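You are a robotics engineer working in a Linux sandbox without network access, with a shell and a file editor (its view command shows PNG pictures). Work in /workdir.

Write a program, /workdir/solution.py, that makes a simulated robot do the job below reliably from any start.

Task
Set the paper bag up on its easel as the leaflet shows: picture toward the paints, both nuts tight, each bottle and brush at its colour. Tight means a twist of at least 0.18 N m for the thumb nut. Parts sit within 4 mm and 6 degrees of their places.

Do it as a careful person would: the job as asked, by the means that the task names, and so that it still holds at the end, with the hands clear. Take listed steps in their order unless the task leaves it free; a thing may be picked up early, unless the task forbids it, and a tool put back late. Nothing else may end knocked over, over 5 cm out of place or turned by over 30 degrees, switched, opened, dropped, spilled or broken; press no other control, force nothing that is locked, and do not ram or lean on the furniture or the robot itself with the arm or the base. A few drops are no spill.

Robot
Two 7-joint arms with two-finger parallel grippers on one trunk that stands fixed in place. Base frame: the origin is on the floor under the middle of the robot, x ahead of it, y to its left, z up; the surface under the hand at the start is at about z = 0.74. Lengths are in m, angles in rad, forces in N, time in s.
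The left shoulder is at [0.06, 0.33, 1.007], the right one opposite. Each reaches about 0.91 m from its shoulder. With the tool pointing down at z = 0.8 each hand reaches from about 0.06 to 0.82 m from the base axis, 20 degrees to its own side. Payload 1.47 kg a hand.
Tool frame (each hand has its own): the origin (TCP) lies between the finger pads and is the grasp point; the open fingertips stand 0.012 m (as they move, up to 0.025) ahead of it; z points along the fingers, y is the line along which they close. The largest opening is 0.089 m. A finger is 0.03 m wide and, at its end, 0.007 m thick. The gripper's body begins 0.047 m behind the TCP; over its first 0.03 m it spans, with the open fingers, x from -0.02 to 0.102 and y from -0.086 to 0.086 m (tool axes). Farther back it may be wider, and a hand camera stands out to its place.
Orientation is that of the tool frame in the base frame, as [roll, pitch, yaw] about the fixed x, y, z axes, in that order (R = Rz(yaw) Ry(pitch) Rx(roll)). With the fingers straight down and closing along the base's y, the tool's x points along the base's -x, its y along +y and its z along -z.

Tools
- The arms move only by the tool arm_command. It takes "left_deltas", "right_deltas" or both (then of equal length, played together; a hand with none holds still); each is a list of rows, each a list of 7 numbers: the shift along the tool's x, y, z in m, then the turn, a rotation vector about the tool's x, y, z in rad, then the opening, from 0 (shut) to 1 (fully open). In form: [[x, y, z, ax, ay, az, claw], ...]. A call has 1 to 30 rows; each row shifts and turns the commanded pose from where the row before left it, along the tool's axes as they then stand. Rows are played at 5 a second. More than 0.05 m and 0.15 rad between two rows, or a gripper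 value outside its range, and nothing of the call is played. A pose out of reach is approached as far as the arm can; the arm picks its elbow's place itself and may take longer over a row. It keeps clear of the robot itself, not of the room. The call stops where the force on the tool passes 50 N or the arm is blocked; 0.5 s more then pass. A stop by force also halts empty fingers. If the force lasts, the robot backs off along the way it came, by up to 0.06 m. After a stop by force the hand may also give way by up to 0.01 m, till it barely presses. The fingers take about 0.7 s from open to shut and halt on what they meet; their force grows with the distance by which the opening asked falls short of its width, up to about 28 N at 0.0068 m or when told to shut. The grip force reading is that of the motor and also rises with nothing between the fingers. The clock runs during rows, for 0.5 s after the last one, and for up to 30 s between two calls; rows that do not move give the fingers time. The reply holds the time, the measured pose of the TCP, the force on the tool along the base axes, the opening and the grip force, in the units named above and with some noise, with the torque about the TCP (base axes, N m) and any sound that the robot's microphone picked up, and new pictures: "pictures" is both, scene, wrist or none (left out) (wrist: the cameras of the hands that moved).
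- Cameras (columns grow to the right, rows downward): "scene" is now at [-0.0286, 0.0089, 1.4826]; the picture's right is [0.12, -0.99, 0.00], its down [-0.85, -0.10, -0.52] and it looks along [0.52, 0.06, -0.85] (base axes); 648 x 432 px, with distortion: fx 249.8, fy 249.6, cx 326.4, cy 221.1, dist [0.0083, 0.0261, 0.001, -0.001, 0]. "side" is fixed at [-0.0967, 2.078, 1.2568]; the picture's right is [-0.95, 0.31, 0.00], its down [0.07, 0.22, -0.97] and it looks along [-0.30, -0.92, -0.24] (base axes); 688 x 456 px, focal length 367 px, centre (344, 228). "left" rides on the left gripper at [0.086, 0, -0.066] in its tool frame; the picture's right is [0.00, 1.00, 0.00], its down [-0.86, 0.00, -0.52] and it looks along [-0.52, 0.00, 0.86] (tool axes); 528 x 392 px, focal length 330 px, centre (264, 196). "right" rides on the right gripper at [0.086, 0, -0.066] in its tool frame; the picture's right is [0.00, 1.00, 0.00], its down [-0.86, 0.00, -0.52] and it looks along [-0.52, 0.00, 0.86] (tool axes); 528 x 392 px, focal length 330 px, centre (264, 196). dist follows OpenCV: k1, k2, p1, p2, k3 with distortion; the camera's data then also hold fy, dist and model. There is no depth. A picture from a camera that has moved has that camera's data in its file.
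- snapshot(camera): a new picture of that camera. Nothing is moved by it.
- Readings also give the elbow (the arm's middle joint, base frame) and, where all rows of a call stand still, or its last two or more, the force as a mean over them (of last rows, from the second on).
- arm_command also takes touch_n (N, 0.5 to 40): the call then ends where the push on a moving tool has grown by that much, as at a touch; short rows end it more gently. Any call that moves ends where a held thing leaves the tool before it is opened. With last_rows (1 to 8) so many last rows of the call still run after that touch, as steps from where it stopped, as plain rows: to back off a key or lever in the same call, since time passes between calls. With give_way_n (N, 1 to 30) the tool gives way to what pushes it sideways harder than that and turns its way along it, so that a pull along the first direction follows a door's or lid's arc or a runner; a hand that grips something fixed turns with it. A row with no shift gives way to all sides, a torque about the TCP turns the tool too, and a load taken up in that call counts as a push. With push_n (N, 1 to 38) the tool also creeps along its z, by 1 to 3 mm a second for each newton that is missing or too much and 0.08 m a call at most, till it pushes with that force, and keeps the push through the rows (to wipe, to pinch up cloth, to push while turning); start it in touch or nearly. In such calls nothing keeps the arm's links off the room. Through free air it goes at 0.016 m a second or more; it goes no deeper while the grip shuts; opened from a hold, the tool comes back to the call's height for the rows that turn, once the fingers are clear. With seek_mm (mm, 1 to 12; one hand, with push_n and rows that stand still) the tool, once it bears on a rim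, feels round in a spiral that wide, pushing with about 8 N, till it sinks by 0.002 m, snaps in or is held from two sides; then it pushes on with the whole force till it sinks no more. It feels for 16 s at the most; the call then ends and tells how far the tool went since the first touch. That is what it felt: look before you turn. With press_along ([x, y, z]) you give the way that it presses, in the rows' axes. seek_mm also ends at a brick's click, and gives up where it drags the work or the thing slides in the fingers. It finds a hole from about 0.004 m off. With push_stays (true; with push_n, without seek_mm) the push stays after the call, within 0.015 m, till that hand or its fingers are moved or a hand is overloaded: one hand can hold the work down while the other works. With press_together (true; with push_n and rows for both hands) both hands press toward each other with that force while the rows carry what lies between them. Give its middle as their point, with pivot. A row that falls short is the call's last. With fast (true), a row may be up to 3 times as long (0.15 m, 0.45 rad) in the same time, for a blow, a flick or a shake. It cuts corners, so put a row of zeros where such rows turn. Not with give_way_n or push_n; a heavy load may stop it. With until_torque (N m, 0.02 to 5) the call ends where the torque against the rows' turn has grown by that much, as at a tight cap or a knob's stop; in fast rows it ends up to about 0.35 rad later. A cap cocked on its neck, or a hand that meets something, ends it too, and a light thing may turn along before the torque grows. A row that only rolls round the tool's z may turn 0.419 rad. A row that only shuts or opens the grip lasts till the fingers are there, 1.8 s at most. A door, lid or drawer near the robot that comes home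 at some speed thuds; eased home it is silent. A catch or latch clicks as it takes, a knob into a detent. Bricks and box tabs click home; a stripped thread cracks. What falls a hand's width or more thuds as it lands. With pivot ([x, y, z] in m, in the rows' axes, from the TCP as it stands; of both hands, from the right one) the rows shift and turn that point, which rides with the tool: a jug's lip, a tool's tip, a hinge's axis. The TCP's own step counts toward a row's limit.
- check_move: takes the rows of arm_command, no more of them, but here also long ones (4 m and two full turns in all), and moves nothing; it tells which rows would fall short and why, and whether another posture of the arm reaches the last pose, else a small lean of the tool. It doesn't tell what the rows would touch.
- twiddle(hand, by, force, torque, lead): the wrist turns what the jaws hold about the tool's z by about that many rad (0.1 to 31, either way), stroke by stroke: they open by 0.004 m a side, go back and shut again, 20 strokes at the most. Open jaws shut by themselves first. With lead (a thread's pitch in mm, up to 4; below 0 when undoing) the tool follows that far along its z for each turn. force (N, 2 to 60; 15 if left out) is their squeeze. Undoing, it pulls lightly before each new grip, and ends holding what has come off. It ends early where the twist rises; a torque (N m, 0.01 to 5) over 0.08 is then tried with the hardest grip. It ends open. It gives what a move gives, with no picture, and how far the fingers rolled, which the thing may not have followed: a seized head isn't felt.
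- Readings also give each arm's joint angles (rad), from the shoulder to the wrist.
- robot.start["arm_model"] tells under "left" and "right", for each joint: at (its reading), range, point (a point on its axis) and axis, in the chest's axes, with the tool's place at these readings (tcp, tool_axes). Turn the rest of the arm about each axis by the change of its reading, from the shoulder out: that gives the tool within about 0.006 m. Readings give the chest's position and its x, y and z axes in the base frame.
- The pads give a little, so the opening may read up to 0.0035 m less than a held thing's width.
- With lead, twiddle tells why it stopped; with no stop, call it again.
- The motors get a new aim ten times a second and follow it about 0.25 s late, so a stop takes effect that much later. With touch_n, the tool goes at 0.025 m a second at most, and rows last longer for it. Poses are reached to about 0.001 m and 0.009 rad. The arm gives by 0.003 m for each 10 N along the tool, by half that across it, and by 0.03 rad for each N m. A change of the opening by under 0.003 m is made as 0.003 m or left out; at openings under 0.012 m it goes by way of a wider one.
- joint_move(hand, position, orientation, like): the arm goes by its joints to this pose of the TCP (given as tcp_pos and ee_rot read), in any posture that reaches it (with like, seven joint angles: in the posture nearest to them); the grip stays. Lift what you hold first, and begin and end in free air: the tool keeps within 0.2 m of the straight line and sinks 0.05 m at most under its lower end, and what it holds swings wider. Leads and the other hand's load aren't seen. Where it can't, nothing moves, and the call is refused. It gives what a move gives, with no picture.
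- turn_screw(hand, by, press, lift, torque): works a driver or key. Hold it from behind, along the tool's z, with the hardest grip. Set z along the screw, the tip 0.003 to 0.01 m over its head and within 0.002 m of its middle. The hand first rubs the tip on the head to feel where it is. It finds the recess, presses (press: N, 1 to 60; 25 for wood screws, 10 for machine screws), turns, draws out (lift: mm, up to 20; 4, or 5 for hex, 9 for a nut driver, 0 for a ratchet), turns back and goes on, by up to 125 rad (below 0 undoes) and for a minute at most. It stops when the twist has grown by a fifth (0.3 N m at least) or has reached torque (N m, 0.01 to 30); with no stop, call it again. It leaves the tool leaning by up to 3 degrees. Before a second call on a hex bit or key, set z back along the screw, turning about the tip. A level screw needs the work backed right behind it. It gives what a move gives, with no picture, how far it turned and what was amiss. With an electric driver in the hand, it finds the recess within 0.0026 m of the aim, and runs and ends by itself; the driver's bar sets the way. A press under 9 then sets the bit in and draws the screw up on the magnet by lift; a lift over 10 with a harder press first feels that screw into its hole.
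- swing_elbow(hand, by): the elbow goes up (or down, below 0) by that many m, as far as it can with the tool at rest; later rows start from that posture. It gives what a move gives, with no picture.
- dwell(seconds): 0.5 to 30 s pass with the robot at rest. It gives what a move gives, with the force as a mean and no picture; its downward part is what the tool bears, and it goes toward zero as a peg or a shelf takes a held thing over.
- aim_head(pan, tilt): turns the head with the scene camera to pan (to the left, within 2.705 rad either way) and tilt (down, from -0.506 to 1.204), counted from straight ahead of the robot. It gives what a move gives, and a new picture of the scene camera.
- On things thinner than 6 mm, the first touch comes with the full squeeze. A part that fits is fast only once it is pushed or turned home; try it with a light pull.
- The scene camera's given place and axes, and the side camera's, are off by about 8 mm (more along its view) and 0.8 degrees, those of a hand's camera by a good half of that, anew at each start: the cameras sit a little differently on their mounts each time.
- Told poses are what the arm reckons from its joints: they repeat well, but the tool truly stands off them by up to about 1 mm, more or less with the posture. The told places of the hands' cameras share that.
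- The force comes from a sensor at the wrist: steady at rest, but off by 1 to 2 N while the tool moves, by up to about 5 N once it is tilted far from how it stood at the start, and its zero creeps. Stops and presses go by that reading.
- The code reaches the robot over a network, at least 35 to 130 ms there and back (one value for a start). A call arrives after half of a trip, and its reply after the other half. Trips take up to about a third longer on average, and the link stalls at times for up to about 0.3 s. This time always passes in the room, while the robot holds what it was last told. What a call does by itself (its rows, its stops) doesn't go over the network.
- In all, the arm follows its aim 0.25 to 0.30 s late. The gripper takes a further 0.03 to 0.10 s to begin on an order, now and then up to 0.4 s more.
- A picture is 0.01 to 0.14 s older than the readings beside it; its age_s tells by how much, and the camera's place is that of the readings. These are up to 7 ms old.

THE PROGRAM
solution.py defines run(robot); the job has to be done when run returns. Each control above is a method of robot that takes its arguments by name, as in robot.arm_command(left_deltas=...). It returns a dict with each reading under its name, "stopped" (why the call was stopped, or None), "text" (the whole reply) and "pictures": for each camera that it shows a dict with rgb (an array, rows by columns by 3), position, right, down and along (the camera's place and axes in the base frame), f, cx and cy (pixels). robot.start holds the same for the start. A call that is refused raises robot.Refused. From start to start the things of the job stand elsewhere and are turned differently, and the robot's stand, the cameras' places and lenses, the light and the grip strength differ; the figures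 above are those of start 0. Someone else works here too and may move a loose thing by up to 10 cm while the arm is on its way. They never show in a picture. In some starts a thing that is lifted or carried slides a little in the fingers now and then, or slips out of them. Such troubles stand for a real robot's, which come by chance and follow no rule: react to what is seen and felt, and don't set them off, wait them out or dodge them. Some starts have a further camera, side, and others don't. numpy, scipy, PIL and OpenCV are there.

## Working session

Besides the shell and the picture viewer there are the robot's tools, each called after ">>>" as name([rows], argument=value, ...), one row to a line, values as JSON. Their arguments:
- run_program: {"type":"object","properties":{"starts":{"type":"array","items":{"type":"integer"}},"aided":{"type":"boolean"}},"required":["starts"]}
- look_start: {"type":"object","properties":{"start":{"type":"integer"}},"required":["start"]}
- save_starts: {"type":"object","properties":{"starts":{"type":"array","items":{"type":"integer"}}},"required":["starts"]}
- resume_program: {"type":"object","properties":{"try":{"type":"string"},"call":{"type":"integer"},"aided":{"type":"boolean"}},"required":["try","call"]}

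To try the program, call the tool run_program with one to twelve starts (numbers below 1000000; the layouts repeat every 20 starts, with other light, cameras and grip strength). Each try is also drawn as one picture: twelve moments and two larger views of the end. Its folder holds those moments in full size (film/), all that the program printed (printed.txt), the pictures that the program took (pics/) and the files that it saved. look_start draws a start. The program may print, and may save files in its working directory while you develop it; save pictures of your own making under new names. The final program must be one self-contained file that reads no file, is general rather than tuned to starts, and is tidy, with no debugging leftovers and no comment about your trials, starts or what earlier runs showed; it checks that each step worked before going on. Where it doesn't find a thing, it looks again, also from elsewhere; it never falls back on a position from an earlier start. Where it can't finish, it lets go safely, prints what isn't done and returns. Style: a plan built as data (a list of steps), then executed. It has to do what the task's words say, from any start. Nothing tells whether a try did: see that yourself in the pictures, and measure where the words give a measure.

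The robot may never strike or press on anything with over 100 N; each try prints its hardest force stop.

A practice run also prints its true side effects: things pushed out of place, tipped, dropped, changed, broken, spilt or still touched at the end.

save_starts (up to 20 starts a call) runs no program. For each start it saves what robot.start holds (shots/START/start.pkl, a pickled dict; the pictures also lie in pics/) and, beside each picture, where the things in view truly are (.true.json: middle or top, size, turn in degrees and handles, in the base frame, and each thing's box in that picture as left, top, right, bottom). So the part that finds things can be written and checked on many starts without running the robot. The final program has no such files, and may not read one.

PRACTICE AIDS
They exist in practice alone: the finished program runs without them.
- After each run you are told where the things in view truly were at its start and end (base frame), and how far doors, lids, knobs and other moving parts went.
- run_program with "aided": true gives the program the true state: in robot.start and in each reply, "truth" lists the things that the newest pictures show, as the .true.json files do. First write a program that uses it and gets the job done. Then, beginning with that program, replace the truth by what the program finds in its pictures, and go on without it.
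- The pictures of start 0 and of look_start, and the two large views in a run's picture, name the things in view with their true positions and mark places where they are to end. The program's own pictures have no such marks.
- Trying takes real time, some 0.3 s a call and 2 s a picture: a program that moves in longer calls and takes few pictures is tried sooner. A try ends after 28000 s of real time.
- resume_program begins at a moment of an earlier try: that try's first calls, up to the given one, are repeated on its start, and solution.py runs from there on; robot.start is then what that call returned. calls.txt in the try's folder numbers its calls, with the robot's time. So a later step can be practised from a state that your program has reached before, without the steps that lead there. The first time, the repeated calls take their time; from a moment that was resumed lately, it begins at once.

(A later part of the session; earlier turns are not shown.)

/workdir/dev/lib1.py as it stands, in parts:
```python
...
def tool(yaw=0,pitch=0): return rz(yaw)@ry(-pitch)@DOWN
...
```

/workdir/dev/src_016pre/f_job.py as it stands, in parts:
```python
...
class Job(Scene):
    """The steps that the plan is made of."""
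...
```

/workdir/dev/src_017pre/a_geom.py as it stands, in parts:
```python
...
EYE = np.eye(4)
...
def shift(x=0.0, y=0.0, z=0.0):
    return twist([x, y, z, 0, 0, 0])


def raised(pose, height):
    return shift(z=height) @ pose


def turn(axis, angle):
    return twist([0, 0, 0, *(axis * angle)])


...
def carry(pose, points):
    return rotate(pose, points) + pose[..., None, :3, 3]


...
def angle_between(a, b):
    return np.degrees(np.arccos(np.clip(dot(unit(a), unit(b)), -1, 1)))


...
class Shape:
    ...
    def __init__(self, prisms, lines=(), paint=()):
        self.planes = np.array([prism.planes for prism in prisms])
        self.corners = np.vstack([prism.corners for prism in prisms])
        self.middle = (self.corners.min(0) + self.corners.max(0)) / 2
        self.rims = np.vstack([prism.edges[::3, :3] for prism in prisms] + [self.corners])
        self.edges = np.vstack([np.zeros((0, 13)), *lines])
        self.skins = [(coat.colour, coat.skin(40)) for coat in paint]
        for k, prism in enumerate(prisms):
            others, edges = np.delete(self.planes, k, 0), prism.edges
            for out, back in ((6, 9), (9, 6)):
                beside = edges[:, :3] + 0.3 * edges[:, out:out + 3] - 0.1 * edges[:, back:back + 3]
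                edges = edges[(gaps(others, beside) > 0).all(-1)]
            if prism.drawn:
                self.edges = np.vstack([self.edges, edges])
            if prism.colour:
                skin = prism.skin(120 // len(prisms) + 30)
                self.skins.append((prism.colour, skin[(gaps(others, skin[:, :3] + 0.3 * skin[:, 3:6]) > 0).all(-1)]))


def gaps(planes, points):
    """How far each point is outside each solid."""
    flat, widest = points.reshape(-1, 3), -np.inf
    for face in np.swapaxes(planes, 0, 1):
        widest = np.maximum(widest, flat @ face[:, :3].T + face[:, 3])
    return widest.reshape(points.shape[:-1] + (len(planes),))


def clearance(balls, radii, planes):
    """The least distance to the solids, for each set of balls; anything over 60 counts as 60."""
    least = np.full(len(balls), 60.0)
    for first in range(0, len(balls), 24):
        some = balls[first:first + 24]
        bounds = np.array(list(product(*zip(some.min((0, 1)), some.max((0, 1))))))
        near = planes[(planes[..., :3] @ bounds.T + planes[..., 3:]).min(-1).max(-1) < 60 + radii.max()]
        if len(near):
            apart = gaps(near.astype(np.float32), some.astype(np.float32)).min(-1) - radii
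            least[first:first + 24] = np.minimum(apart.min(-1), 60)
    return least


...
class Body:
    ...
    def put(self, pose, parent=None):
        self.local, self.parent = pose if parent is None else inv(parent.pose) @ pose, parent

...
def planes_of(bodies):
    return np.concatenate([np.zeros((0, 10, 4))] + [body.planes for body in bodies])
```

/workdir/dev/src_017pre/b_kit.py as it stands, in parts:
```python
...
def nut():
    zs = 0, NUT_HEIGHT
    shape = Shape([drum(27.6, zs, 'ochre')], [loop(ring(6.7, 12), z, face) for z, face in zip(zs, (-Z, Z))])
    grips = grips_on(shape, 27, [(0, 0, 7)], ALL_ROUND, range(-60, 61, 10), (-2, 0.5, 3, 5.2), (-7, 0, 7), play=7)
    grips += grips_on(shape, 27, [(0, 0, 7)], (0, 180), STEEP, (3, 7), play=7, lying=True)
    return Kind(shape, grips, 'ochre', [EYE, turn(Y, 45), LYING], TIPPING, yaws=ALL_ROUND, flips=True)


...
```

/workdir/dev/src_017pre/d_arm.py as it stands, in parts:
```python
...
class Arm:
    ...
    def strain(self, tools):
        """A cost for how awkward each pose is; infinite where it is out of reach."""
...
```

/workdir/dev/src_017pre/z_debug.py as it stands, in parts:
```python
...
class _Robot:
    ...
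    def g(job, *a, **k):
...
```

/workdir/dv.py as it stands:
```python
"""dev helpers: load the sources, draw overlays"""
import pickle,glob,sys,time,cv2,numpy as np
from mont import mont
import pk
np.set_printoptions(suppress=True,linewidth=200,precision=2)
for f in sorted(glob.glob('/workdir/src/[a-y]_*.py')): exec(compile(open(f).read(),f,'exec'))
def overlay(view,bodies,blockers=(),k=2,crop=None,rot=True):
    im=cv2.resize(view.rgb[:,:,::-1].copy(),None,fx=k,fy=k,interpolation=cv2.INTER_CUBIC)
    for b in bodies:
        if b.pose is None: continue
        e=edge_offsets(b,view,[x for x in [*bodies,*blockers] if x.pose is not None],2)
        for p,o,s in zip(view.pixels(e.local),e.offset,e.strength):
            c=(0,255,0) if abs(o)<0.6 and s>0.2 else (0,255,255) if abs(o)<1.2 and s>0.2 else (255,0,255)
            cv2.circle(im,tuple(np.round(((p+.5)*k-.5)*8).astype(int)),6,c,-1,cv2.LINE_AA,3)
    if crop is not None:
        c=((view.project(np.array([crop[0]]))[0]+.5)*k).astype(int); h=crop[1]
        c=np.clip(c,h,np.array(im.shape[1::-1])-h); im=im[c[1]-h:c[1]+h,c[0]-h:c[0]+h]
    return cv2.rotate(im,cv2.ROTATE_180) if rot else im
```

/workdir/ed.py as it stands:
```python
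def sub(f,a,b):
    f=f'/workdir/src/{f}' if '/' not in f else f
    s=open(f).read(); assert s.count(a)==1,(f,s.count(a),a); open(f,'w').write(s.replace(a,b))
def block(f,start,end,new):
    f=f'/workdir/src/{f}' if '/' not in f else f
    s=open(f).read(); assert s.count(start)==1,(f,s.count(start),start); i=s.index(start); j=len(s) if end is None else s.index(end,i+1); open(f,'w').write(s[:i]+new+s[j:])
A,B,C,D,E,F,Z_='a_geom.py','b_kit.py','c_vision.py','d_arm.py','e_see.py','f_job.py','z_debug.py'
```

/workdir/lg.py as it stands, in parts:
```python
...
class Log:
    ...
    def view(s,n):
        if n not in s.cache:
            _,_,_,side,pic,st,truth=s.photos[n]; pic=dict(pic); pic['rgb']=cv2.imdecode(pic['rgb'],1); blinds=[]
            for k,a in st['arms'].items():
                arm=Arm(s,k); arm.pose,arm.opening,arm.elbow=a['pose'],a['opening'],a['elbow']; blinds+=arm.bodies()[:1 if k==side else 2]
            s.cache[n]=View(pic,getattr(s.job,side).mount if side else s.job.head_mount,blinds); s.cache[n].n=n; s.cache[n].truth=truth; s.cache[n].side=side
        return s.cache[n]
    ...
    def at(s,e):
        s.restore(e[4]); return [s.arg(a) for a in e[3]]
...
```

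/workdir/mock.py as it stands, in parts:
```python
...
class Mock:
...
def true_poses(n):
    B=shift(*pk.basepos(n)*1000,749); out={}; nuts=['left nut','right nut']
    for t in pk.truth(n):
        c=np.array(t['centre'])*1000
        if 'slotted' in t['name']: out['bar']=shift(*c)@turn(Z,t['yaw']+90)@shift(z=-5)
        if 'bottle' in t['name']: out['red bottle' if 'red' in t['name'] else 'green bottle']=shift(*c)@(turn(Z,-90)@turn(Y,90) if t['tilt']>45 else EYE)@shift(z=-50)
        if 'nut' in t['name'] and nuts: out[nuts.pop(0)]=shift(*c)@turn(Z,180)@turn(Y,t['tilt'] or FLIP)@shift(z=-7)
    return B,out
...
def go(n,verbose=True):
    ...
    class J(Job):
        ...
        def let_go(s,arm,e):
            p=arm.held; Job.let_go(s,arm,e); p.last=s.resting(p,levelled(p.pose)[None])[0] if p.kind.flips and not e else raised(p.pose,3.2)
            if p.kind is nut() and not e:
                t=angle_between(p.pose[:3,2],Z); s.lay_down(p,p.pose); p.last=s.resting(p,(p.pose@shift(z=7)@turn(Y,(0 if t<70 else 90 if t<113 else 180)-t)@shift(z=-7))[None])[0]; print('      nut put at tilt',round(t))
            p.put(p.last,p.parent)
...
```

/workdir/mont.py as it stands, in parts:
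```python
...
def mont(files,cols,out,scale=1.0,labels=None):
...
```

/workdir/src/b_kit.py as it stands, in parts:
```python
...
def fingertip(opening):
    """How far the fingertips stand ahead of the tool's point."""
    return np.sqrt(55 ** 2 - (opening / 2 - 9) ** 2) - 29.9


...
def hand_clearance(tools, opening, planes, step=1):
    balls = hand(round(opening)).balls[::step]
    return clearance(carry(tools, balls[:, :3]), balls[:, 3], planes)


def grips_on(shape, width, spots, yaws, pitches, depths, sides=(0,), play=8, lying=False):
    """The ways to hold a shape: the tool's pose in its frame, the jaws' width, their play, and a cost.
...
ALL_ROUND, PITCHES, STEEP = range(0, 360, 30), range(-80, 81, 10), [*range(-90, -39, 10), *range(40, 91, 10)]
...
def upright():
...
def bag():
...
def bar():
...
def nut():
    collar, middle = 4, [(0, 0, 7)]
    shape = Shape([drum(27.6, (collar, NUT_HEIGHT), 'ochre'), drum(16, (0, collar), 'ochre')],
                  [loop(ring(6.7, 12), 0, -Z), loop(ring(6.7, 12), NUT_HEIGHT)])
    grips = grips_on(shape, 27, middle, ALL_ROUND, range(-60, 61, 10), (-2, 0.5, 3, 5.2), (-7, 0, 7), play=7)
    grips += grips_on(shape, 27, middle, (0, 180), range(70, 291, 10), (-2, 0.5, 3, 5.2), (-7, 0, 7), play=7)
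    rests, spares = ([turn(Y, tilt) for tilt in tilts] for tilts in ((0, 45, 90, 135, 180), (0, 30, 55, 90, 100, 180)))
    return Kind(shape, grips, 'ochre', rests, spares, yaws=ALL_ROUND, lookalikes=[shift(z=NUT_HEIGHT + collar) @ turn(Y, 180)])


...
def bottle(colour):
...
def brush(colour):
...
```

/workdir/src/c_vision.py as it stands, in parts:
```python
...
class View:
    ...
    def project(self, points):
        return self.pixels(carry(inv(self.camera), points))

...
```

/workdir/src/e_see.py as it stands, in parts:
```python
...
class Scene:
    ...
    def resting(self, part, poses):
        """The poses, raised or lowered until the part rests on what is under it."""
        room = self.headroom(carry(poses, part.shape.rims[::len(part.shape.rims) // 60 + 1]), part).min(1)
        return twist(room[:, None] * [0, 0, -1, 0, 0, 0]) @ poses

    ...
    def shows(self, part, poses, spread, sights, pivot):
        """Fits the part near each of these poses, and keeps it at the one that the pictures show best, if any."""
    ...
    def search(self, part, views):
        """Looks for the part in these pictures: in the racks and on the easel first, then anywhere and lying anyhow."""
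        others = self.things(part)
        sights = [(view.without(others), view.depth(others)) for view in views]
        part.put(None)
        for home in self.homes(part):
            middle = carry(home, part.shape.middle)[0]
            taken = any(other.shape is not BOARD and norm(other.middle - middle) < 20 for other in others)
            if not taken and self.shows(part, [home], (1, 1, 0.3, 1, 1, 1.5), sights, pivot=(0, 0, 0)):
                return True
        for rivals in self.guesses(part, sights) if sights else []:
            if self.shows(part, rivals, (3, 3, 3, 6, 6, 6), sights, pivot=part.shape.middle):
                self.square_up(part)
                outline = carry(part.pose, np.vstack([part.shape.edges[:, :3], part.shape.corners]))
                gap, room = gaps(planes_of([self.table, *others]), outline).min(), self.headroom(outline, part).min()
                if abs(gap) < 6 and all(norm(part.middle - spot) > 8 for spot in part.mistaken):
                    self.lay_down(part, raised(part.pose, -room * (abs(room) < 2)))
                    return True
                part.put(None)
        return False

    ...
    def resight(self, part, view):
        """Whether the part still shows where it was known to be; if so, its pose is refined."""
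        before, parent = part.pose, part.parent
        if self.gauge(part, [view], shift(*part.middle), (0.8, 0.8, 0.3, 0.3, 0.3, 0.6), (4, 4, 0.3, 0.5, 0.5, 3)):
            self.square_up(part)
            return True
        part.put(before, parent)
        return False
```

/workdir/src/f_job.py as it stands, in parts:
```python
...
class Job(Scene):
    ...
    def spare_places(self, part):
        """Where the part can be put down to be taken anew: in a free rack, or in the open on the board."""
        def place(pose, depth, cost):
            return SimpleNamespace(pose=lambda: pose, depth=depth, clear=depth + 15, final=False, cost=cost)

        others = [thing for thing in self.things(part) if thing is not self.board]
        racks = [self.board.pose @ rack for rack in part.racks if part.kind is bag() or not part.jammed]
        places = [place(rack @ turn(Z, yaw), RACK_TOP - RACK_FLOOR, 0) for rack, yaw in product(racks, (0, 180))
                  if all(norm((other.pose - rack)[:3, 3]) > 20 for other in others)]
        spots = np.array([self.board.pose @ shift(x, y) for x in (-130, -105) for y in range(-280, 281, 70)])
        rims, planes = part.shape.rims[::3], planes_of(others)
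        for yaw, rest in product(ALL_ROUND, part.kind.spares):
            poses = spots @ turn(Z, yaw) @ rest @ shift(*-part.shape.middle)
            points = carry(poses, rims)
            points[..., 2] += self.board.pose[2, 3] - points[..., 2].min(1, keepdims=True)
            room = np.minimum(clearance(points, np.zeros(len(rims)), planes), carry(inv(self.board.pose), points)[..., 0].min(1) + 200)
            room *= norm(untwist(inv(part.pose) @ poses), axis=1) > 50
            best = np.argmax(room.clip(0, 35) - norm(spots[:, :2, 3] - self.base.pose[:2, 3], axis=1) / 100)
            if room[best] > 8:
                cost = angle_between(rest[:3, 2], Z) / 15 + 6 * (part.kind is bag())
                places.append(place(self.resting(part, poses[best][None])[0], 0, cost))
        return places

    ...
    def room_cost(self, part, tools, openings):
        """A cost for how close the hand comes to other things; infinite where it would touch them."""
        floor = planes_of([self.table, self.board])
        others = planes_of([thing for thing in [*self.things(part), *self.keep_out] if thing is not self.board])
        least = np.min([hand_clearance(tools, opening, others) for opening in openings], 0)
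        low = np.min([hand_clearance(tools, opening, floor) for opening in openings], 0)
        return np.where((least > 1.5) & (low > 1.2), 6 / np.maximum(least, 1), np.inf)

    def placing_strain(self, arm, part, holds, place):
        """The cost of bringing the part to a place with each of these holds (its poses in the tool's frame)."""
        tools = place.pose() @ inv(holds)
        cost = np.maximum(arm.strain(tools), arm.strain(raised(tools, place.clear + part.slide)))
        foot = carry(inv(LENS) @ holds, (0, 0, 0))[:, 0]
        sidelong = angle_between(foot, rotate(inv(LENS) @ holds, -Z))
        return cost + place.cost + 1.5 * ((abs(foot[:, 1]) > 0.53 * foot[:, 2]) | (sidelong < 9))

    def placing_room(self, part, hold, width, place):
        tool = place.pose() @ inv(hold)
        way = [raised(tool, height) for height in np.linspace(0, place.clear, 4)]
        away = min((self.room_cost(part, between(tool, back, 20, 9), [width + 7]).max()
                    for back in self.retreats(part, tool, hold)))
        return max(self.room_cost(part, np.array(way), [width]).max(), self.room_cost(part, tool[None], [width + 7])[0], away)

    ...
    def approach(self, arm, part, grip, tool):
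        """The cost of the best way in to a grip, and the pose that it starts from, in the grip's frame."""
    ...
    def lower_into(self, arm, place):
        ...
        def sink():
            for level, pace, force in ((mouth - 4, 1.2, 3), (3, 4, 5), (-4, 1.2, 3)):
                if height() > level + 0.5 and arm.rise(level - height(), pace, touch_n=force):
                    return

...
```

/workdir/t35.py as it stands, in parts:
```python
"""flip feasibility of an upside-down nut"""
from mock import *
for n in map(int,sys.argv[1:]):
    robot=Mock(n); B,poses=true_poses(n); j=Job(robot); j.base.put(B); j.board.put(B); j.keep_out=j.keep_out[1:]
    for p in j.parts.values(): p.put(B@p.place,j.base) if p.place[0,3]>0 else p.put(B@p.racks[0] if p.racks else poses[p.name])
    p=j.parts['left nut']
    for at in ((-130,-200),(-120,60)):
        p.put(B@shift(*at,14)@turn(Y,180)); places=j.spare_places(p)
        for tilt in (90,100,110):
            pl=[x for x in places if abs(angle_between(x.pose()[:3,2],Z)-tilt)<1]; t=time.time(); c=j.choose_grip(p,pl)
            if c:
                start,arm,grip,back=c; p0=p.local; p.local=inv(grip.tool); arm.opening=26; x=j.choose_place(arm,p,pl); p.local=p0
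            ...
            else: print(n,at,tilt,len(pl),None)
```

```bash
cd /workdir && cat > /tmp/e8.py <<'E'
from ed import *
sub(B,'''    grips += grips_on(shape, 27, middle, (0, 180), range(70, 291, 10), (-2, 0.5, 3, 5.2), (-7, 0, 7), play=7)
''','''    grips += grips_on(shape, 27, [(0, 0, 9)], (0, 180), range(70, 291, 10), (-1, 1, 3, 6), (-11, -6, 0, 6, 11), play=7)
''')
sub(B,"    collar, middle = 4, [(0, 0, 7)]\n","    collar = 4\n")
sub(B,"grips_on(shape, 27, middle, ALL_ROUND","grips_on(shape, 27, [(0, 0, 7)], ALL_ROUND")
sub(F,"cost = angle_between(rest[:3, 2], Z) / 15 +","cost = (angle_between(rest[:3, 2], Z) / 42) ** 2 +")
E
PYTHONPATH=. python /tmp/e8.py; sed -i 's/(90,100,110)/(90,100)/' t35.py; python t35.py 1 7 > v/o1.txt & python t35.py 12 15; wait; cat v/o1.txt
```

```text
12 (-130, -200) 90 12 None
12 (-130, -200) 100 12 None
12 (-120, 60) 90 12 None
12 (-120, 60) 100 12 None
15 (-130, -200) 90 12 None
15 (-130, -200) 100 12 None
15 (-120, 60) 90 12 None
15 (-120, 60) 100 l tilt 0 cam [1. 0. 0.] slack 136 roll 39 bend 45 [-6.  0. 10.] cost 2.9 -> l tilt 80 cam [0.2 0.  1. ] slack 187 roll 157 bend 72 10s
1 (-130, -200) 90 12 None
1 (-130, -200) 100 12 None
1 (-120, 60) 90 12 None
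1 (-120, 60) 100 l tilt 0 cam [1. 0. 0.] slack 174 roll 43 bend 41 [-6.  0. 10.] cost 2.9 -> l tilt 80 cam [0.2 0.  1. ] slack 203 roll 159 bend 74 10s
7 (-130, -200) 90 12 None
7 (-130, -200) 100 12 None
7 (-120, 60) 90 12 None
7 (-120, 60) 100 l tilt 0 cam [-0.9 -0.5  0. ] slack 133 roll -116 bend 46 [-6.  0.  8.] cost 3.9 -> l tilt 80 cam [0.2 0.  1. ] slack 203 roll 161 bend 70 12s
```

```bash
cd /workdir && cat > t36.py <<'E'
from mock import *
n=12; robot=Mock(n); B,poses=true_poses(n); j=Job(robot); j.base.put(B); j.board.put(B); j.keep_out=j.keep_out[1:]
for p in j.parts.values(): p.put(B@p.place,j.base) if p.place[0,3]>0 else p.put(B@p.racks[0] if p.racks else poses[p.name])
p=j.parts['left nut']; p.put(B@shift(-130,-200,14)@turn(Y,180)); G=[g for g in nut().grips if abs(g.tool[1,1])>.99]
floor=planes_of([j.table,j.board])
for rest in (180,100,90):
    pose=j.resting(p,(B@shift(-60,0,10)@turn(Y,rest))[None]@EYE)[0]; pose=raised(pose,749-carry(pose,p.shape.corners)[:,2].min())
    tools=pose@np.array([g.tool for g in G]); low=hand_clearance(tools,41,floor); sl=np.degrees(np.arctan2(tools[:,0,2],-tools[:,2,2])).round(); up=tools[:,2,0]>0
    print(rest,'cam up',sorted(set(sl[(low>1.2)&up])),'cam down',sorted(set(sl[(low>1.2)&~up])))
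E
python t36.py | sed 's/np.float64//g'
```

```text
180 cam up [(-60.0), (-50.0), (-40.0), (-30.0), (-20.0), (-10.0), (0.0), (10.0), (20.0), (30.0), (40.0), (50.0), (60.0)] cam down [(-40.0), (-30.0), (-20.0), (-10.0), (0.0), (10.0), (20.0), (30.0), (40.0)]
100 cam up [(-70.0), (-60.0), (-50.0), (-40.0), (-30.0), (-20.0), (-10.0), (0.0), (10.0), (20.0), (30.0), (40.0), (50.0), (60.0), (70.0)] cam down [(-40.0), (-30.0), (-20.0), (-10.0), (0.0), (10.0), (20.0), (30.0), (40.0)]
90 cam up [(-60.0), (-50.0), (-40.0), (-30.0), (-20.0), (-10.0), (0.0), (10.0), (20.0), (30.0), (40.0), (50.0), (60.0), (70.0)] cam down [(-40.0), (-30.0), (-20.0), (-10.0), (0.0), (10.0), (20.0), (30.0), (40.0)]
```

```bash
cd /workdir && cat >> t36.py <<'E'
p.put(B@shift(-120,60,14)@turn(Y,180)); places=[x for x in j.spare_places(p) if abs(angle_between(x.pose()[:3,2],Z)-100)<1]
print([ (inv(B)@x.pose())[:3,3].round().tolist() for x in places])
holds=inv([g.tool for g in G])
for arm in j.arms:
  for yaw in range(0,180,30):
    start=p.pose@turn(Z,yaw); tools=start@inv(holds); ok=np.isfinite(np.maximum(arm.strain(tools),arm.strain(raised(tools,50))))&(angle_between(tools[:,:3,2],-Z)<72); ok2=ok&np.isfinite(j.room_cost(p,tools,[41,27]))
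    pitch=angle_between(inv(holds)[:,:3,2],-Z).round()*np.sign(inv(holds)[:,0,2]+1e-6); print(arm.side,yaw,'take',sorted(set(pitch[ok2].astype(int).tolist())))
  for x in places:
    tools=x.pose()@inv(holds); ok=np.isfinite(j.placing_strain(arm,p,holds,x))&np.isfinite(j.room_cost(p,tools,[34,27])); print('   place',sorted(set(pitch[ok].astype(int).tolist())))
E
python t36.py | tail -n +4 | cut -c1-200
```

```text
[[-137.0, 0.0, 16.0], [-136.0, -3.0, 16.0], [-133.0, -6.0, 16.0], [-130.0, -7.0, 16.0], [-127.0, -6.0, 16.0], [-124.0, -3.0, 16.0], [-123.0, 0.0, 16.0], [-124.0, 3.0, 16.0], [-127.0, 6.0, 16.0], [-130
left 0 take [-170, -160, -150, -140, 160, 170, 180]
left 30 take [-170, 160, 170, 180]
left 60 take [-170, -150, 160, 170, 180]
left 90 take [-170, -160, -150, -140, -130, 130, 140, 150, 160, 170, 180]
left 120 take [-170, -160, -150, -140, 130, 140, 150, 160, 170, 180]
left 150 take [-170, -160, 140, 150, 160, 170, 180]
   place [80, 90, 100, 110, 120, 130, 140]
   place [80, 90, 100, 110, 120, 130, 140]
   place [50, 60, 70, 80, 90, 100, 110, 120, 130, 140, 150, 160, 170]
   place [40, 50, 60, 70, 80, 90, 100, 110, 120, 130, 140, 150]
   place [70, 90, 100, 110, 120, 130]
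   place [70, 90, 100, 110, 120, 130]
   place [70, 80, 90, 100, 110, 120]
   place [60, 70, 80, 90, 100, 110, 120, 130]
   place [30, 40, 50, 60, 70, 80, 90, 100, 110, 120, 130, 140, 150]
   place [50, 60, 70, 80, 90, 100, 110, 120, 130, 140, 150, 160]
   place [70, 80, 90, 100, 110, 130]
   place [80, 90, 100, 110, 130]
right 0 take [-170, -160, -150, -140, 160, 170, 180]
right 30 take [-170, -160, -150, -140, 160, 170, 180]
right 60 take [-170, -160, -150, -140, -130, 140, 150, 160, 170, 180]
right 90 take [-170, -160, -150, 130, 140, 150, 160, 170, 180]
right 120 take [-170, -160, -150, 170, 180]
right 150 take [-170, -160, 140, 150, 160, 170, 180]
   place [80, 90, 100, 110, 120, 130, 140]
   place [80, 90, 100, 110, 130]
   place [70, 80, 90, 100, 110, 130]
   place [60, 70, 80, 90, 100, 110, 120, 130, 140, 150]
   place [40, 50, 60, 70, 80, 90, 100, 110, 120, 130, 140, 150]
   place [50, 60, 70, 80, 90, 100, 110, 120, 130]
   place [70, 80, 90, 100, 110, 120]
   place [70, 90, 100, 110, 120, 130]
   place [70, 90, 100, 110, 120, 130]
   place [50, 60, 70, 80, 90, 100, 110, 120, 130, 140]
   place [50, 60, 70, 80, 90, 100, 110, 120, 130, 140, 150, 160]
   place [80, 90, 100, 110, 120, 130, 140, 150, 160]
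```

```bash
cd /workdir && head -4 t36.py > t37.py && cat >> t37.py <<'E'
p.put(B@shift(-120,60,14)@turn(Y,180)); places=[x for x in j.spare_places(p) if abs(angle_between(x.pose()[:3,2],Z)-100)<1]
arm=j.right; start=p.pose@turn(Z,90)
for g in G:
    pitch=round(angle_between(g.tool[:3,2],-Z)*np.sign(g.tool[0,2]+1e-6))
    if pitch in(130,140,150):
        t=start@g.tool; a=j.approach(arm,p,g,t)[0]
        print(pitch,carry(g.tool,[0,0,fingertip(27)])[0].round(),'cam',t[2,0].round(1),'%.1f %.1f %.1f'%(g.cost,arm.strain(t),a),[round(float(j.placing_strain(arm,p,inv(g.tool)[None],x)[0]+j.placing_room(p,inv(g.tool),27,x)),1) for x in places] if a<np.inf else '')
E
python t37.py | cut -c1-200
```

```text
130 [-6.  0. 18.] cam 0.8 3.5 inf inf 
130 [-3.  0. 14.] cam 0.8 2.9 inf inf 
130 [ 1.  0. 10.] cam 0.8 2.6 inf inf 
130 [5. 0. 5.] cam 0.8 2.9 inf inf 
130 [8. 0. 1.] cam 0.8 3.4 2.1 1.4 [inf, inf, inf, inf, inf, inf, inf, inf, inf, inf, inf, inf]
130 [-5.  0. 19.] cam 0.8 2.9 inf inf 
130 [-2.  0. 16.] cam 0.8 2.4 inf inf 
130 [ 2.  0. 11.] cam 0.8 2.1 inf inf 
130 [6. 0. 6.] cam 0.8 2.4 inf inf 
130 [9. 0. 3.] cam 0.8 2.8 inf inf 
130 [-2.  0. 21.] cam 0.8 2.6 inf inf 
130 [ 1.  0. 17.] cam 0.8 2.2 inf inf 
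130 [ 5.  0. 13.] cam 0.8 1.9 inf inf 
130 [8. 0. 8.] cam 0.8 2.2 inf inf 
130 [12.  0.  4.] cam 0.8 2.5 inf inf 
140 [-8.  0. 17.] cam 0.6 3.5 2.2 inf 
140 [-4.  0. 14.] cam 0.6 3.0 2.2 inf 
140 [ 1.  0. 10.] cam 0.6 2.7 2.3 inf 
140 [5. 0. 6.] cam 0.6 3.0 2.3 inf 
140 [9. 0. 3.] cam 0.6 3.4 2.3 1.4 [inf, inf, inf, inf, inf, inf, inf, inf, inf, inf, inf, inf]
140 [-6.  0. 18.] cam 0.6 2.9 2.2 inf 
140 [-3.  0. 15.] cam 0.6 2.5 2.2 inf 
140 [ 2.  0. 11.] cam 0.6 2.2 2.3 inf 
140 [7. 0. 7.] cam 0.6 2.5 2.3 inf 
140 [10.  0.  4.] cam 0.6 2.9 2.3 inf 
140 [-5.  0. 21.] cam 0.6 2.5 2.2 inf 
140 [-1.  0. 17.] cam 0.6 2.2 2.2 inf 
140 [ 4.  0. 14.] cam 0.6 1.9 2.3 inf 
140 [ 8.  0. 10.] cam 0.6 2.2 2.3 inf 
140 [12.  0.  7.] cam 0.6 2.5 2.3 inf 
150 [-9.  0. 15.] cam 0.5 3.6 2.4 inf 
150 [-5.  0. 13.] cam 0.5 3.1 2.5 inf 
150 [ 0.  0. 10.] cam 0.5 2.8 2.5 inf 
150 [6. 0. 7.] cam 0.5 3.1 2.5 inf 
150 [10.  0.  4.] cam 0.5 3.3 2.5 1.2 [inf, inf, inf, inf, inf, inf, inf, inf, inf, inf, inf, inf]
150 [-8.  0. 17.] cam 0.5 2.9 2.5 inf 
150 [-4.  0. 15.] cam 0.5 2.5 2.5 inf 
150 [ 2.  0. 12.] cam 0.5 2.2 2.5 inf 
150 [7. 0. 9.] cam 0.5 2.5 2.5 inf 
150 [11.  0.  6.] cam 0.5 2.8 2.6 inf 
150 [-7.  0. 20.] cam 0.5 2.6 2.5 inf 
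150 [-2.  0. 17.] cam 0.5 2.2 2.5 inf 
150 [ 3.  0. 14.] cam 0.5 1.9 2.5 inf 
150 [ 8.  0. 11.] cam 0.5 2.2 2.5 inf 
150 [13.  0.  9.] cam 0.5 2.5 2.6 inf 
150 [10. -0.  4.] cam -0.5 3.4 2.5 1.2 [inf, inf, inf, inf, inf, inf, inf, inf, inf, inf, inf, inf]
150 [ 6. -0.  7.] cam -0.5 3.0 2.5 inf 
150 [ 0. -0. 10.] cam -0.5 2.7 2.5 inf 
150 [-5.  0. 13.] cam -0.5 3.0 2.5 inf 
150 [-9.  0. 15.] cam -0.5 3.5 2.4 inf 
150 [11. -0.  6.] cam -0.5 2.9 2.6 inf 
150 [ 7. -0.  9.] cam -0.5 2.5 2.5 inf 
150 [ 2. -0. 12.] cam -0.5 2.2 2.5 inf 
150 [-4.  0. 15.] cam -0.5 2.5 2.5 inf 
150 [-8.  0. 17.] cam -0.5 2.8 2.5 inf 
150 [13. -0.  9.] cam -0.5 2.6 2.6 inf 
150 [ 8. -0. 11.] cam -0.5 2.2 2.5 inf 
150 [ 3. -0. 14.] cam -0.5 1.9 2.5 inf 
150 [-2.  0. 17.] cam -0.5 2.2 2.5 inf 
150 [-7.  0. 20.] cam -0.5 2.5 2.5 inf 
140 [ 9. -0.  3.] cam -0.6 3.3 2.3 1.4 [inf, inf, inf, inf, inf, inf, inf, inf, inf, inf, inf, inf]
140 [ 5. -0.  6.] cam -0.6 2.9 2.3 inf 
140 [ 1. -0. 10.] cam -0.6 2.6 2.3 inf 
140 [-4.  0. 14.] cam -0.6 2.9 2.2 inf 
140 [-8.  0. 17.] cam -0.6 3.4 2.2 inf 
140 [10. -0.  4.] cam -0.6 2.8 2.3 inf 
140 [ 7. -0.  7.] cam -0.6 2.4 2.3 inf 
140 [ 2. -0. 11.] cam -0.6 2.1 2.3 inf 
140 [-3.  0. 15.] cam -0.6 2.4 2.2 inf 
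140 [-6.  0. 18.] cam -0.6 2.8 2.2 inf 
140 [12. -0.  7.] cam -0.6 2.5 2.3 inf 
140 [ 8. -0. 10.] cam -0.6 2.2 2.3 inf 
140 [ 4. -0. 14.] cam -0.6 1.9 2.3 inf 
140 [-1.  0. 17.] cam -0.6 2.2 2.2 inf 
140 [-5.  0. 21.] cam -0.6 2.5 2.2 inf 
130 [ 8. -0.  1.] cam -0.8 3.3 1.9 inf 
130 [ 5. -0.  5.] cam -0.8 2.8 inf inf 
130 [ 1. -0. 10.] cam -0.8 2.5 inf inf 
130 [-3.  0. 14.] cam -0.8 2.8 inf inf 
130 [-6.  0. 18.] cam -0.8 3.3 inf inf 
130 [ 9. -0.  3.] cam -0.8 2.8 inf inf 
130 [ 6. -0.  6.] cam -0.8 2.4 inf inf 
130 [ 2. -0. 11.] cam -0.8 2.1 inf inf 
130 [-2.  0. 16.] cam -0.8 2.4 inf inf 
130 [-5.  0. 19.] cam -0.8 2.8 inf inf 
130 [12. -0.  4.] cam -0.8 2.6 inf inf 
130 [ 8. -0.  8.] cam -0.8 2.2 inf inf 
130 [ 5. -0. 13.] cam -0.8 1.9 inf inf 
130 [ 1. -0. 17.] cam -0.8 2.2 inf inf 
130 [-2.  0. 21.] cam -0.8 2.5 inf inf 
```

```bash
cd /workdir && cat > /tmp/e9.py <<'E'
from ed import *
sub(B,"(-1, 1, 3, 6), (-11, -6, 0, 6, 11), play=7)","(-1, 1, 3, 6), (-7, -3, 0, 3, 7), play=7)")
sub(F,"places.append(place(self.resting(part, poses[best][None])[0], 0, cost))","places.append(place(raised(self.resting(part, poses[best][None])[0], 4), 0, cost))")
sub(F,"(3, 4, 5), (-4, 1.2, 3))","(3, 4, 5), (-7, 1.2, 3))")
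sub('/workdir/mock.py',"else raised(p.pose,3.2)","else raised(p.pose,6.2-4*(not e and p.pose[2,2]<.5))")
E
PYTHONPATH=. python /tmp/e9.py; python t35.py 1 7 > v/o1.txt & python t35.py 12 15; wait; cat v/o1.txt
```

```text
12 (-130, -200) 90 12 None
12 (-130, -200) 100 l tilt 20 cam [-0.8 -0.5 -0.3] slack 151 roll -65 bend 48 [ 2. -0.  7.] cost 3.7 -> l tilt 60 cam [0.2 0.4 0.9] slack 176 roll 155 bend 83 4s
12 (-120, 60) 90 12 None
12 (-120, 60) 100 l tilt 20 cam [-0.5 -0.8 -0.3] slack 323 roll -49 bend 39 [ 2. -0.  7.] cost 3.7 -> l tilt 60 cam [0.2 0.4 0.9] slack 176 roll 155 bend 83 6s
15 (-130, -200) 90 12 None
15 (-130, -200) 100 r tilt 10 cam [-0.9 -0.5 -0.2] slack 325 roll 140 bend 17 [ 0. -0. 10.] cost 2.6 -> r tilt 70 cam [ 0.3 -0.2  0.9] slack 253 roll 158 bend 69 3s
15 (-120, 60) 90 l tilt 10 cam [-0.9 -0.5 -0.2] slack 154 roll -96 bend 40 [ 0. -0. 10.] cost 2.6 -> l tilt 80 cam [0.2 0.  1. ] slack 186 roll 158 bend 72 6s
15 (-120, 60) 100 r tilt 10 cam [ 0.5 -0.9 -0.2] slack 192 roll 77 bend 40 [ 0. -0. 10.] cost 2.6 -> r tilt 70 cam [ 0.3 -0.2  0.9] slack 253 roll 158 bend 69 3s
1 (-130, -200) 90 12 None
1 (-130, -200) 100 r tilt 10 cam [ 0.5 -0.9 -0.2] slack 311 roll 48 bend 36 [ 0. -0. 10.] cost 2.6 -> r tilt 70 cam [ 0.3 -0.2  0.9] slack 276 roll 161 bend 71 1s
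1 (-120, 60) 90 l tilt 10 cam [-0.9 -0.5 -0.2] slack 189 roll -91 bend 37 [ 0. -0. 10.] cost 2.6 -> l tilt 80 cam [0.2 0.  1. ] slack 203 roll 159 bend 74 7s
1 (-120, 60) 100 r tilt 10 cam [ 0.5 -0.9 -0.2] slack 235 roll 78 bend 35 [ 0. -0. 10.] cost 2.6 -> r tilt 70 cam [ 0.3 -0.2  0.9] slack 276 roll 161 bend 71 4s
7 (-130, -200) 90 12 None
7 (-130, -200) 100 r tilt 10 cam [ 0.  -1.  -0.2] slack 234 roll 82 bend 35 [ 0. -0. 10.] cost 2.6 -> r tilt 70 cam [ 0.3 -0.2  0.9] slack 192 roll 150 bend 69 2s
7 (-120, 60) 90 12 None
7 (-120, 60) 100 l tilt 10 cam [-0.9 -0.5 -0.2] slack 149 roll -104 bend 39 [ 0. -0. 10.] cost 2.6 -> l tilt 70 cam [0.3 0.2 0.9] slack 113 roll 141 bend 74 3s
```

```bash
cd /workdir && cat > /tmp/e10.py <<'E'
from ed import *
sub(E,"            if not taken and self.shows(part, [home], (1, 1, 0.3, 1, 1, 1.5), sights, pivot=(0, 0, 0)):",
"""            rivals = [home @ alike for alike in (EYE, *part.kind.lookalikes) if alike[2, 2] > 0]
            if not taken and self.shows(part, rivals, (1, 1, 0.3, 1, 1, 1.5), sights, pivot=(0, 0, 0)):""")
sub(E,"(4, 4, 0.3, 0.5, 0.5, 3)","(4, 4, 0.3, 1.2, 1.2, 3)")
E
PYTHONPATH=. python /tmp/e10.py; grep -n "rivals = \[home" src/e_see.py; (python t31.py 015_start{100,101,103,107,112}:{bag,left_upright} > v/o1.txt 2>&1 & python t31.py 015_start{116,117,118}:{bag,right_upright} 016_start{125,131}:{bag,right_upright} > v/o2.txt 2>&1; wait); cat v/o1.txt v/o2.txt | sed -E 's/ +try.*share/  share/' | paste - - - | cut -c1-200
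```

```text
311:            rivals = [home @ alike for alike in (EYE, *part.kind.lookalikes) if alike[2, 2] > 0]
  share 0.92 1729 colour 0.06 11083 -> 748	  share 0.91 1043 colour 0.09 11335 -> 472	015_start100:bag True  axis [ 0.01 -0.    1.  ]
  share 0.80 1798 colour -0.01 11607 -> 535	  share 0.67 1965 colour -0.00 12563 -> 337	015_start100:left_upright True  axis [-0.  0.  1.]
  share 0.80 1821 colour 0.04 11166 -> 555	  share 0.81 1116 colour 0.06 11894 -> 377	015_start101:bag True  axis [ 0.02 -0.    1.  ]
  share 0.70 1763 colour -0.07 11688 -> 326	  share 0.63 1935 colour 0.01 12991 -> 250	015_start101:left_upright True  axis [ 0. -0.  1.]
  share 0.87 1444 colour 0.08 9697 -> 570	  share 0.86 865 colour 0.08 10798 -> 348	015_start103:bag True  axis [0.01 0.   1.  ]
  share 0.83 1674 colour -0.01 11830 -> 551	  share 0.66 1839 colour 0.01 12902 -> 295	015_start103:left_upright True  axis [-0. -0.  1.]
  share 0.83 1837 colour 0.13 12034 -> 663	  share 0.77 1089 colour 0.08 13335 -> 339	015_start107:bag True  axis [0.01 0.   1.  ]
  share 0.88 1713 colour -0.02 12458 -> 650	  share 0.68 1902 colour 0.01 14006 -> 344	015_start107:left_upright True  axis [-0.  0.  1.]
  share 0.87 1523 colour 0.07 9458 -> 594	  share 0.84 920 colour 0.07 10013 -> 340	015_start112:bag True  axis [0.01 0.   1.  ]
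  share 0.87 1692 colour -0.00 10511 -> 621	  share 0.70 1844 colour 0.02 11699 -> 371	015_start112:left_upright True  axis [-0.  0.  1.]
  share 0.90 1566 colour 0.04 9808 -> 648	  share 0.87 934 colour 0.08 10645 -> 383	015_start116:bag True  axis [ 0.02 -0.    1.  ]
  share 0.72 2062 colour -0.00 14991 -> 463	  share 0.57 1967 colour -0.00 16604 -> 135	015_start116:right_upright True  axis [-0. -0.  1.]
  share 0.90 1565 colour 0.06 10082 -> 656	  share 0.89 960 colour 0.07 10567 -> 404	015_start117:bag True  axis [0.02 0.   1.  ]
  share 0.77 2104 colour 0.00 14923 -> 558	  share 0.61 2035 colour -0.00 16710 -> 222	015_start117:right_upright True  axis [0. 0. 1.]
  share 0.88 1801 colour 0.13 11485 -> 740	  share 0.86 1093 colour 0.07 12277 -> 424	015_start118:bag True  axis [0.02 0.   1.  ]
  share 0.79 2256 colour -0.01 16870 -> 657	  share 0.67 2147 colour -0.00 18856 -> 372	015_start118:right_upright True  axis [-0.  0.  1.]bash: 26692 Killed                     python t31.py 015_start{116,117,118}:{bag,right_upright} 016_start{125,131}:{bag,right_upright} > v/o2.txt 2>&1
```

```bash
cd /workdir && cat > /tmp/e11.py <<'E'
from ed import *
block(A,"        self.skins = [(coat.colour, coat.skin(40)) for coat in paint]","        for k, prism in enumerate(prisms):","""        coats = [(coat.colour, coat.skin(40)) for coat in paint]
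        coats += [(prism.colour, prism.skin(120 // len(prisms) + 30)) for prism in prisms if prism.colour]
        self.skins = [(colour, skin[(gaps(self.planes, skin[:, :3] + 0.3 * skin[:, 3:6]) > 0).all(-1)]) for colour, skin in coats]
""")
sub(A,"""            if prism.colour:
                skin = prism.skin(120 // len(prisms) + 30)
                self.skins.append((prism.colour, skin[(gaps(others, skin[:, :3] + 0.3 * skin[:, 3:6]) > 0).all(-1)]))
""","")
E
python - <<'E'
from dv import *
for k in (upright(),bag(),bar(),nut(),bottle('red'),brush('blue')): print([(c,len(s)) for c,s in k.shape.skins])
E
PYTHONPATH=. python /tmp/e11.py; python - <<'E'
from dv import *
for k in (upright(),bag(),bar(),nut(),bottle('red'),brush('blue')): print([(c,len(s)) for c,s in k.shape.skins])
E
```

```text
[('pine', 42), ('pine', 44)]
[('pine', 40), ('blue', 40), ('pine', 40), ('pine', 40), ('blue', 40), ('pine', 40), ('blue', 40)]
[('teal', 56), ('teal', 56), ('teal', 58), ('teal', 58)]
[('ochre', 85), ('ochre', 62)]
[('white', 36), ('red', 23), ('red', 14), ('black', 27), ('red', 25), ('black', 27), ('red', 12)]
[('blue', 51), ('blue', 47), ('rust', 33), ('rust', 48)]
[('pine', 42), ('pine', 44)]
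[('pine', 20), ('blue', 20), ('pine', 20), ('pine', 20), ('blue', 20), ('pine', 20), ('blue', 20)]
[('teal', 56), ('teal', 56), ('teal', 58), ('teal', 58)]
[('ochre', 81), ('ochre', 62)]
[('white', 34), ('red', 6), ('red', 13), ('black', 24), ('red', 22), ('black', 24), ('red', 11)]
[('blue', 51), ('blue', 39), ('rust', 33), ('rust', 10)]
```

```bash
cd /workdir && cat > /tmp/e12.py <<'E'
from ed import *
block(A,"        coats = [(coat.colour, coat.skin(40))","        for k, prism in enumerate(prisms):","""        self.skins = [(coat.colour, bare(coat.skin(40), self.planes)) for coat in paint]
""")
sub(A,"""                self.edges = np.vstack([self.edges, edges])
""","""                self.edges = np.vstack([self.edges, edges])
            if prism.colour:
                self.skins.append((prism.colour, bare(prism.skin(120 // len(prisms) + 30), others)))
""")
sub(A,"def clearance(balls, radii, planes):",'''def bare(skin, planes):
    """The skin samples that none of the solids covers."""
    return skin[(gaps(planes, skin[:, :3] + 0.3 * skin[:, 3:6]) > 0).all(-1)]


def clearance(balls, radii, planes):''')
E
PYTHONPATH=. python /tmp/e12.py; (python t31.py 015_start{100,101,103}:bag 016_start{125,131}:bag > v/o1.txt 2>&1 & python t27.py 1 016_start124:42,44 > v/o2.txt 2>&1; wait); cat v/o1.txt | sed -E 's/ +try.*share/  share/' | paste - - - | cut -c1-200; cat v/o2.txt
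```

```text
  share 0.92 1729 colour 0.06 11083 -> 748	  share 0.91 1043 colour 0.00 0 -> 433	015_start100:bag True  axis [ 0.01 -0.    1.  ]
  share 0.80 1821 colour 0.04 11166 -> 555	  share 0.81 1116 colour 0.00 0 -> 347	015_start101:bag True  axis [ 0.02 -0.    1.  ]
  share 0.87 1444 colour 0.08 9697 -> 570	  share 0.86 865 colour 0.00 0 -> 313	015_start103:bag True  axis [0.01 0.   1.  ]
  share 0.87 1558 colour 0.02 9756 -> 578	  share 0.85 925 colour 0.00 0 -> 322	016_start125:bag True  axis [0.02 0.   1.  ]
  share 0.88 1532 colour -0.03 9603 -> 572	  share 0.87 926 colour 0.00 0 -> 344	016_start131:bag True  axis [0.01 0.   1.  ]
       try [108.5 312.2  79. ] tilt 1/90 share 0.20 335 colour -0.64 2712 -> -171
       try [108.5 313.1  79. ] tilt 0/90 share 0.19 234 colour 0.00 0 -> -72
       try [ 72.8  32.4 104.9] tilt 1/90 share 0.26 386 colour -0.77 2066 -> -156
       try [ 73.4  33.6 105. ] tilt 0/90 share 0.29 214 colour 0.00 0 -> -46
       try [217.2  85.   89.4] tilt 30/90 share 0.71 1487 colour -0.87 125 -> 312
       try [233.2  92.  112.7] tilt 32/90 share 0.71 1335 colour -0.99 132 -> 278
       try [239.9  93.7 109.5] tilt 36/90 share 0.62 1663 colour -0.89 4687 -> 27
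       try [320.8  84.7 -40.2] tilt 89/90 share 0.68 1161 colour 0.00 0 -> 210
       try [320.9  84.7 -40.3] tilt 89/90 share 0.68 1161 colour 0.00 0 -> 211
016_start124 [41, 42] bag [320.9  84.7 -40.3] tilt 89/90 8s
       try [108.8 313.5  79. ] tilt 0/90 share 0.10 66 colour -0.70 676 -> -45
       try [108.8 313.5  79. ] tilt 0/90 share 0.23 28 colour 0.00 0 -> -8
       try [ 73.4  32.3 104.9] tilt 0/90 share 0.25 323 colour -0.64 4105 -> -184
       try [ 73.4  34.1 105. ] tilt 0/90 share 0.31 288 colour -0.19 357 -> -57
       try [15.1 40.8  0.3] tilt 90/90 share 0.81 1108 colour 0.00 0 -> 349
       try [15.1 40.8  0.3] tilt 90/90 share 0.81 1108 colour 0.00 0 -> 348
       try [15.1 40.8  0.3] tilt 90/90 share 0.51 1957 colour -0.39 13392 -> -185
016_start124 [43, 44] bag [15.1 40.8  0.3] tilt 90/90 6s
```

```bash
cd /workdir && cat > t38.py <<'E'
from lg import *
L=Log('016_start124'); ims=[]
for n in (41,42,43,44): ims.append(L.view(n).rgb[::-1,::-1,::-1])
L2=Log('015_start100')
for e in L2.vis:
    if e[2]=='resight' and e[3][0][1]=='bag':
        p,v=L2.at(e); ims.append(v.rgb[::-1,::-1,::-1]); break
ims.append(L2.view(8).rgb[::-1,::-1,::-1])
mont([np.ascontiguousarray(i) for i in ims],3,'v/a.png',labels=['']*6)
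E
python t38.py
```

```text
(no output)
```

View /workdir/v/a.png

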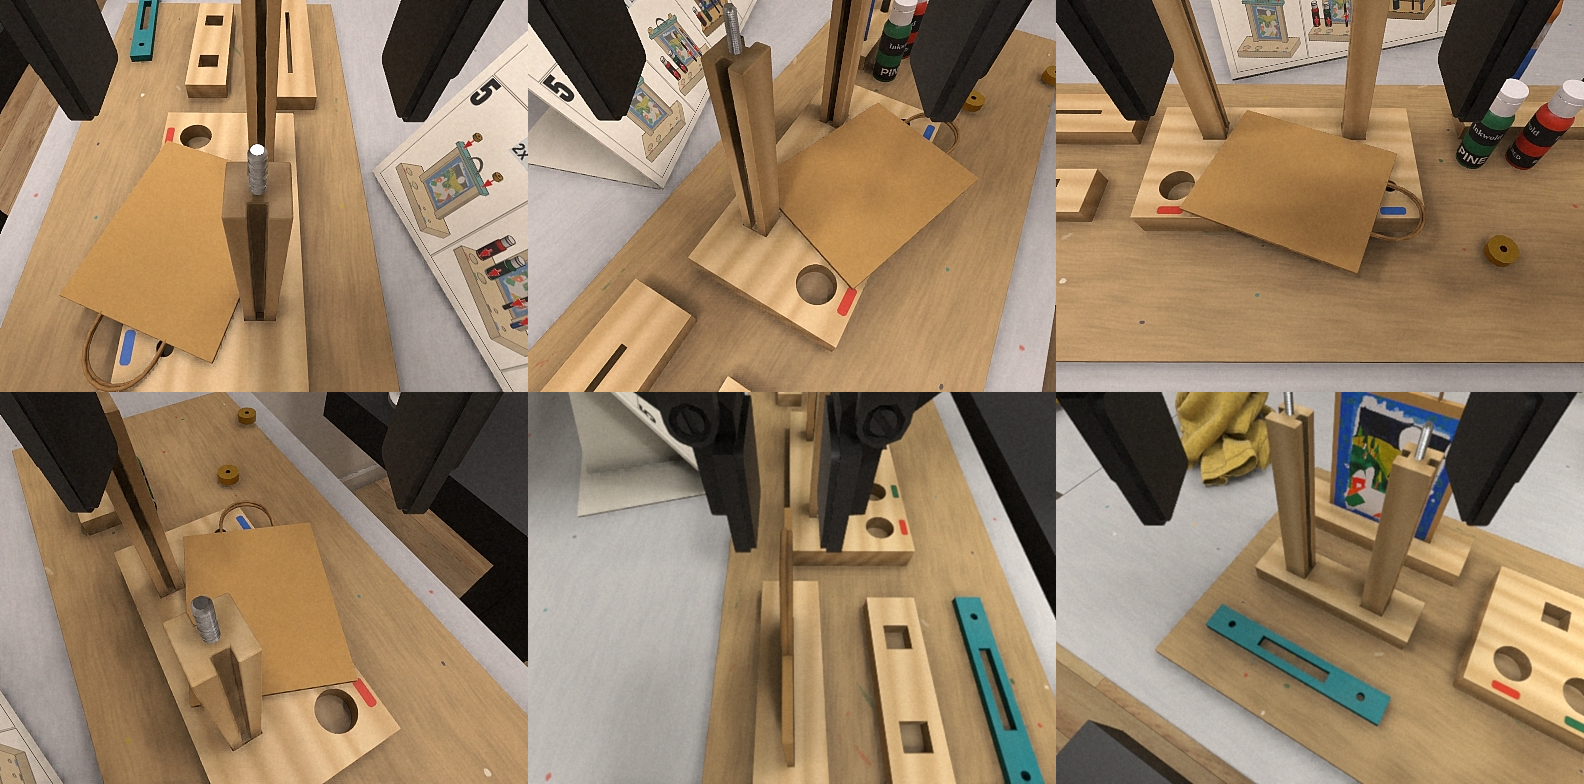

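```bash
cd /workdir && cat > t39.py <<'E'
from lg import *
L=Log('016_start124'); e=[e for e in L.vis if e[2]=='search' and e[3][1][1][-1][1]==44][0]; p,views=L.at(e); j=L.job; j.search(p,views)
t=[t for t in views[-1].truth+views[0].truth if 'gift' in t['name']][0]
if norm(p.middle-np.array(t['centre'])*1000)>10: p.put(p.pose@shift(z=170)@turn(X,180))
ims=[]
for v,x in ((views[0],0),(views[1],0),(L.view(41),0)):
    zz,yy=np.mgrid[225:155:-.2,-45:45:.2]; px=v.project(carry(p.pose,np.c_[np.full(yy.size,x),yy.ravel(),zz.ravel()])).astype(np.float32).reshape(*yy.shape,2)
    im=cv2.remap(v.rgb[...,::-1].copy(),px,None,cv2.INTER_CUBIC)
    for a in np.radians(np.arange(0,181,10)):
        for r in (0,3): cv2.circle(im,(int(((29.5-r)*np.cos(a)+45)*5),int((225-170-(44-r)*np.sin(a))*5)),1,(0,255,0),-1)
    for z in range(160,225,10): cv2.line(im,(0,(225-z)*5),(12,(225-z)*5),(255,0,0))
    ims.append(im)
mont(ims,3,'v/a.png',labels=['']*3)
E
python t39.py
```

```text
(no output)
```

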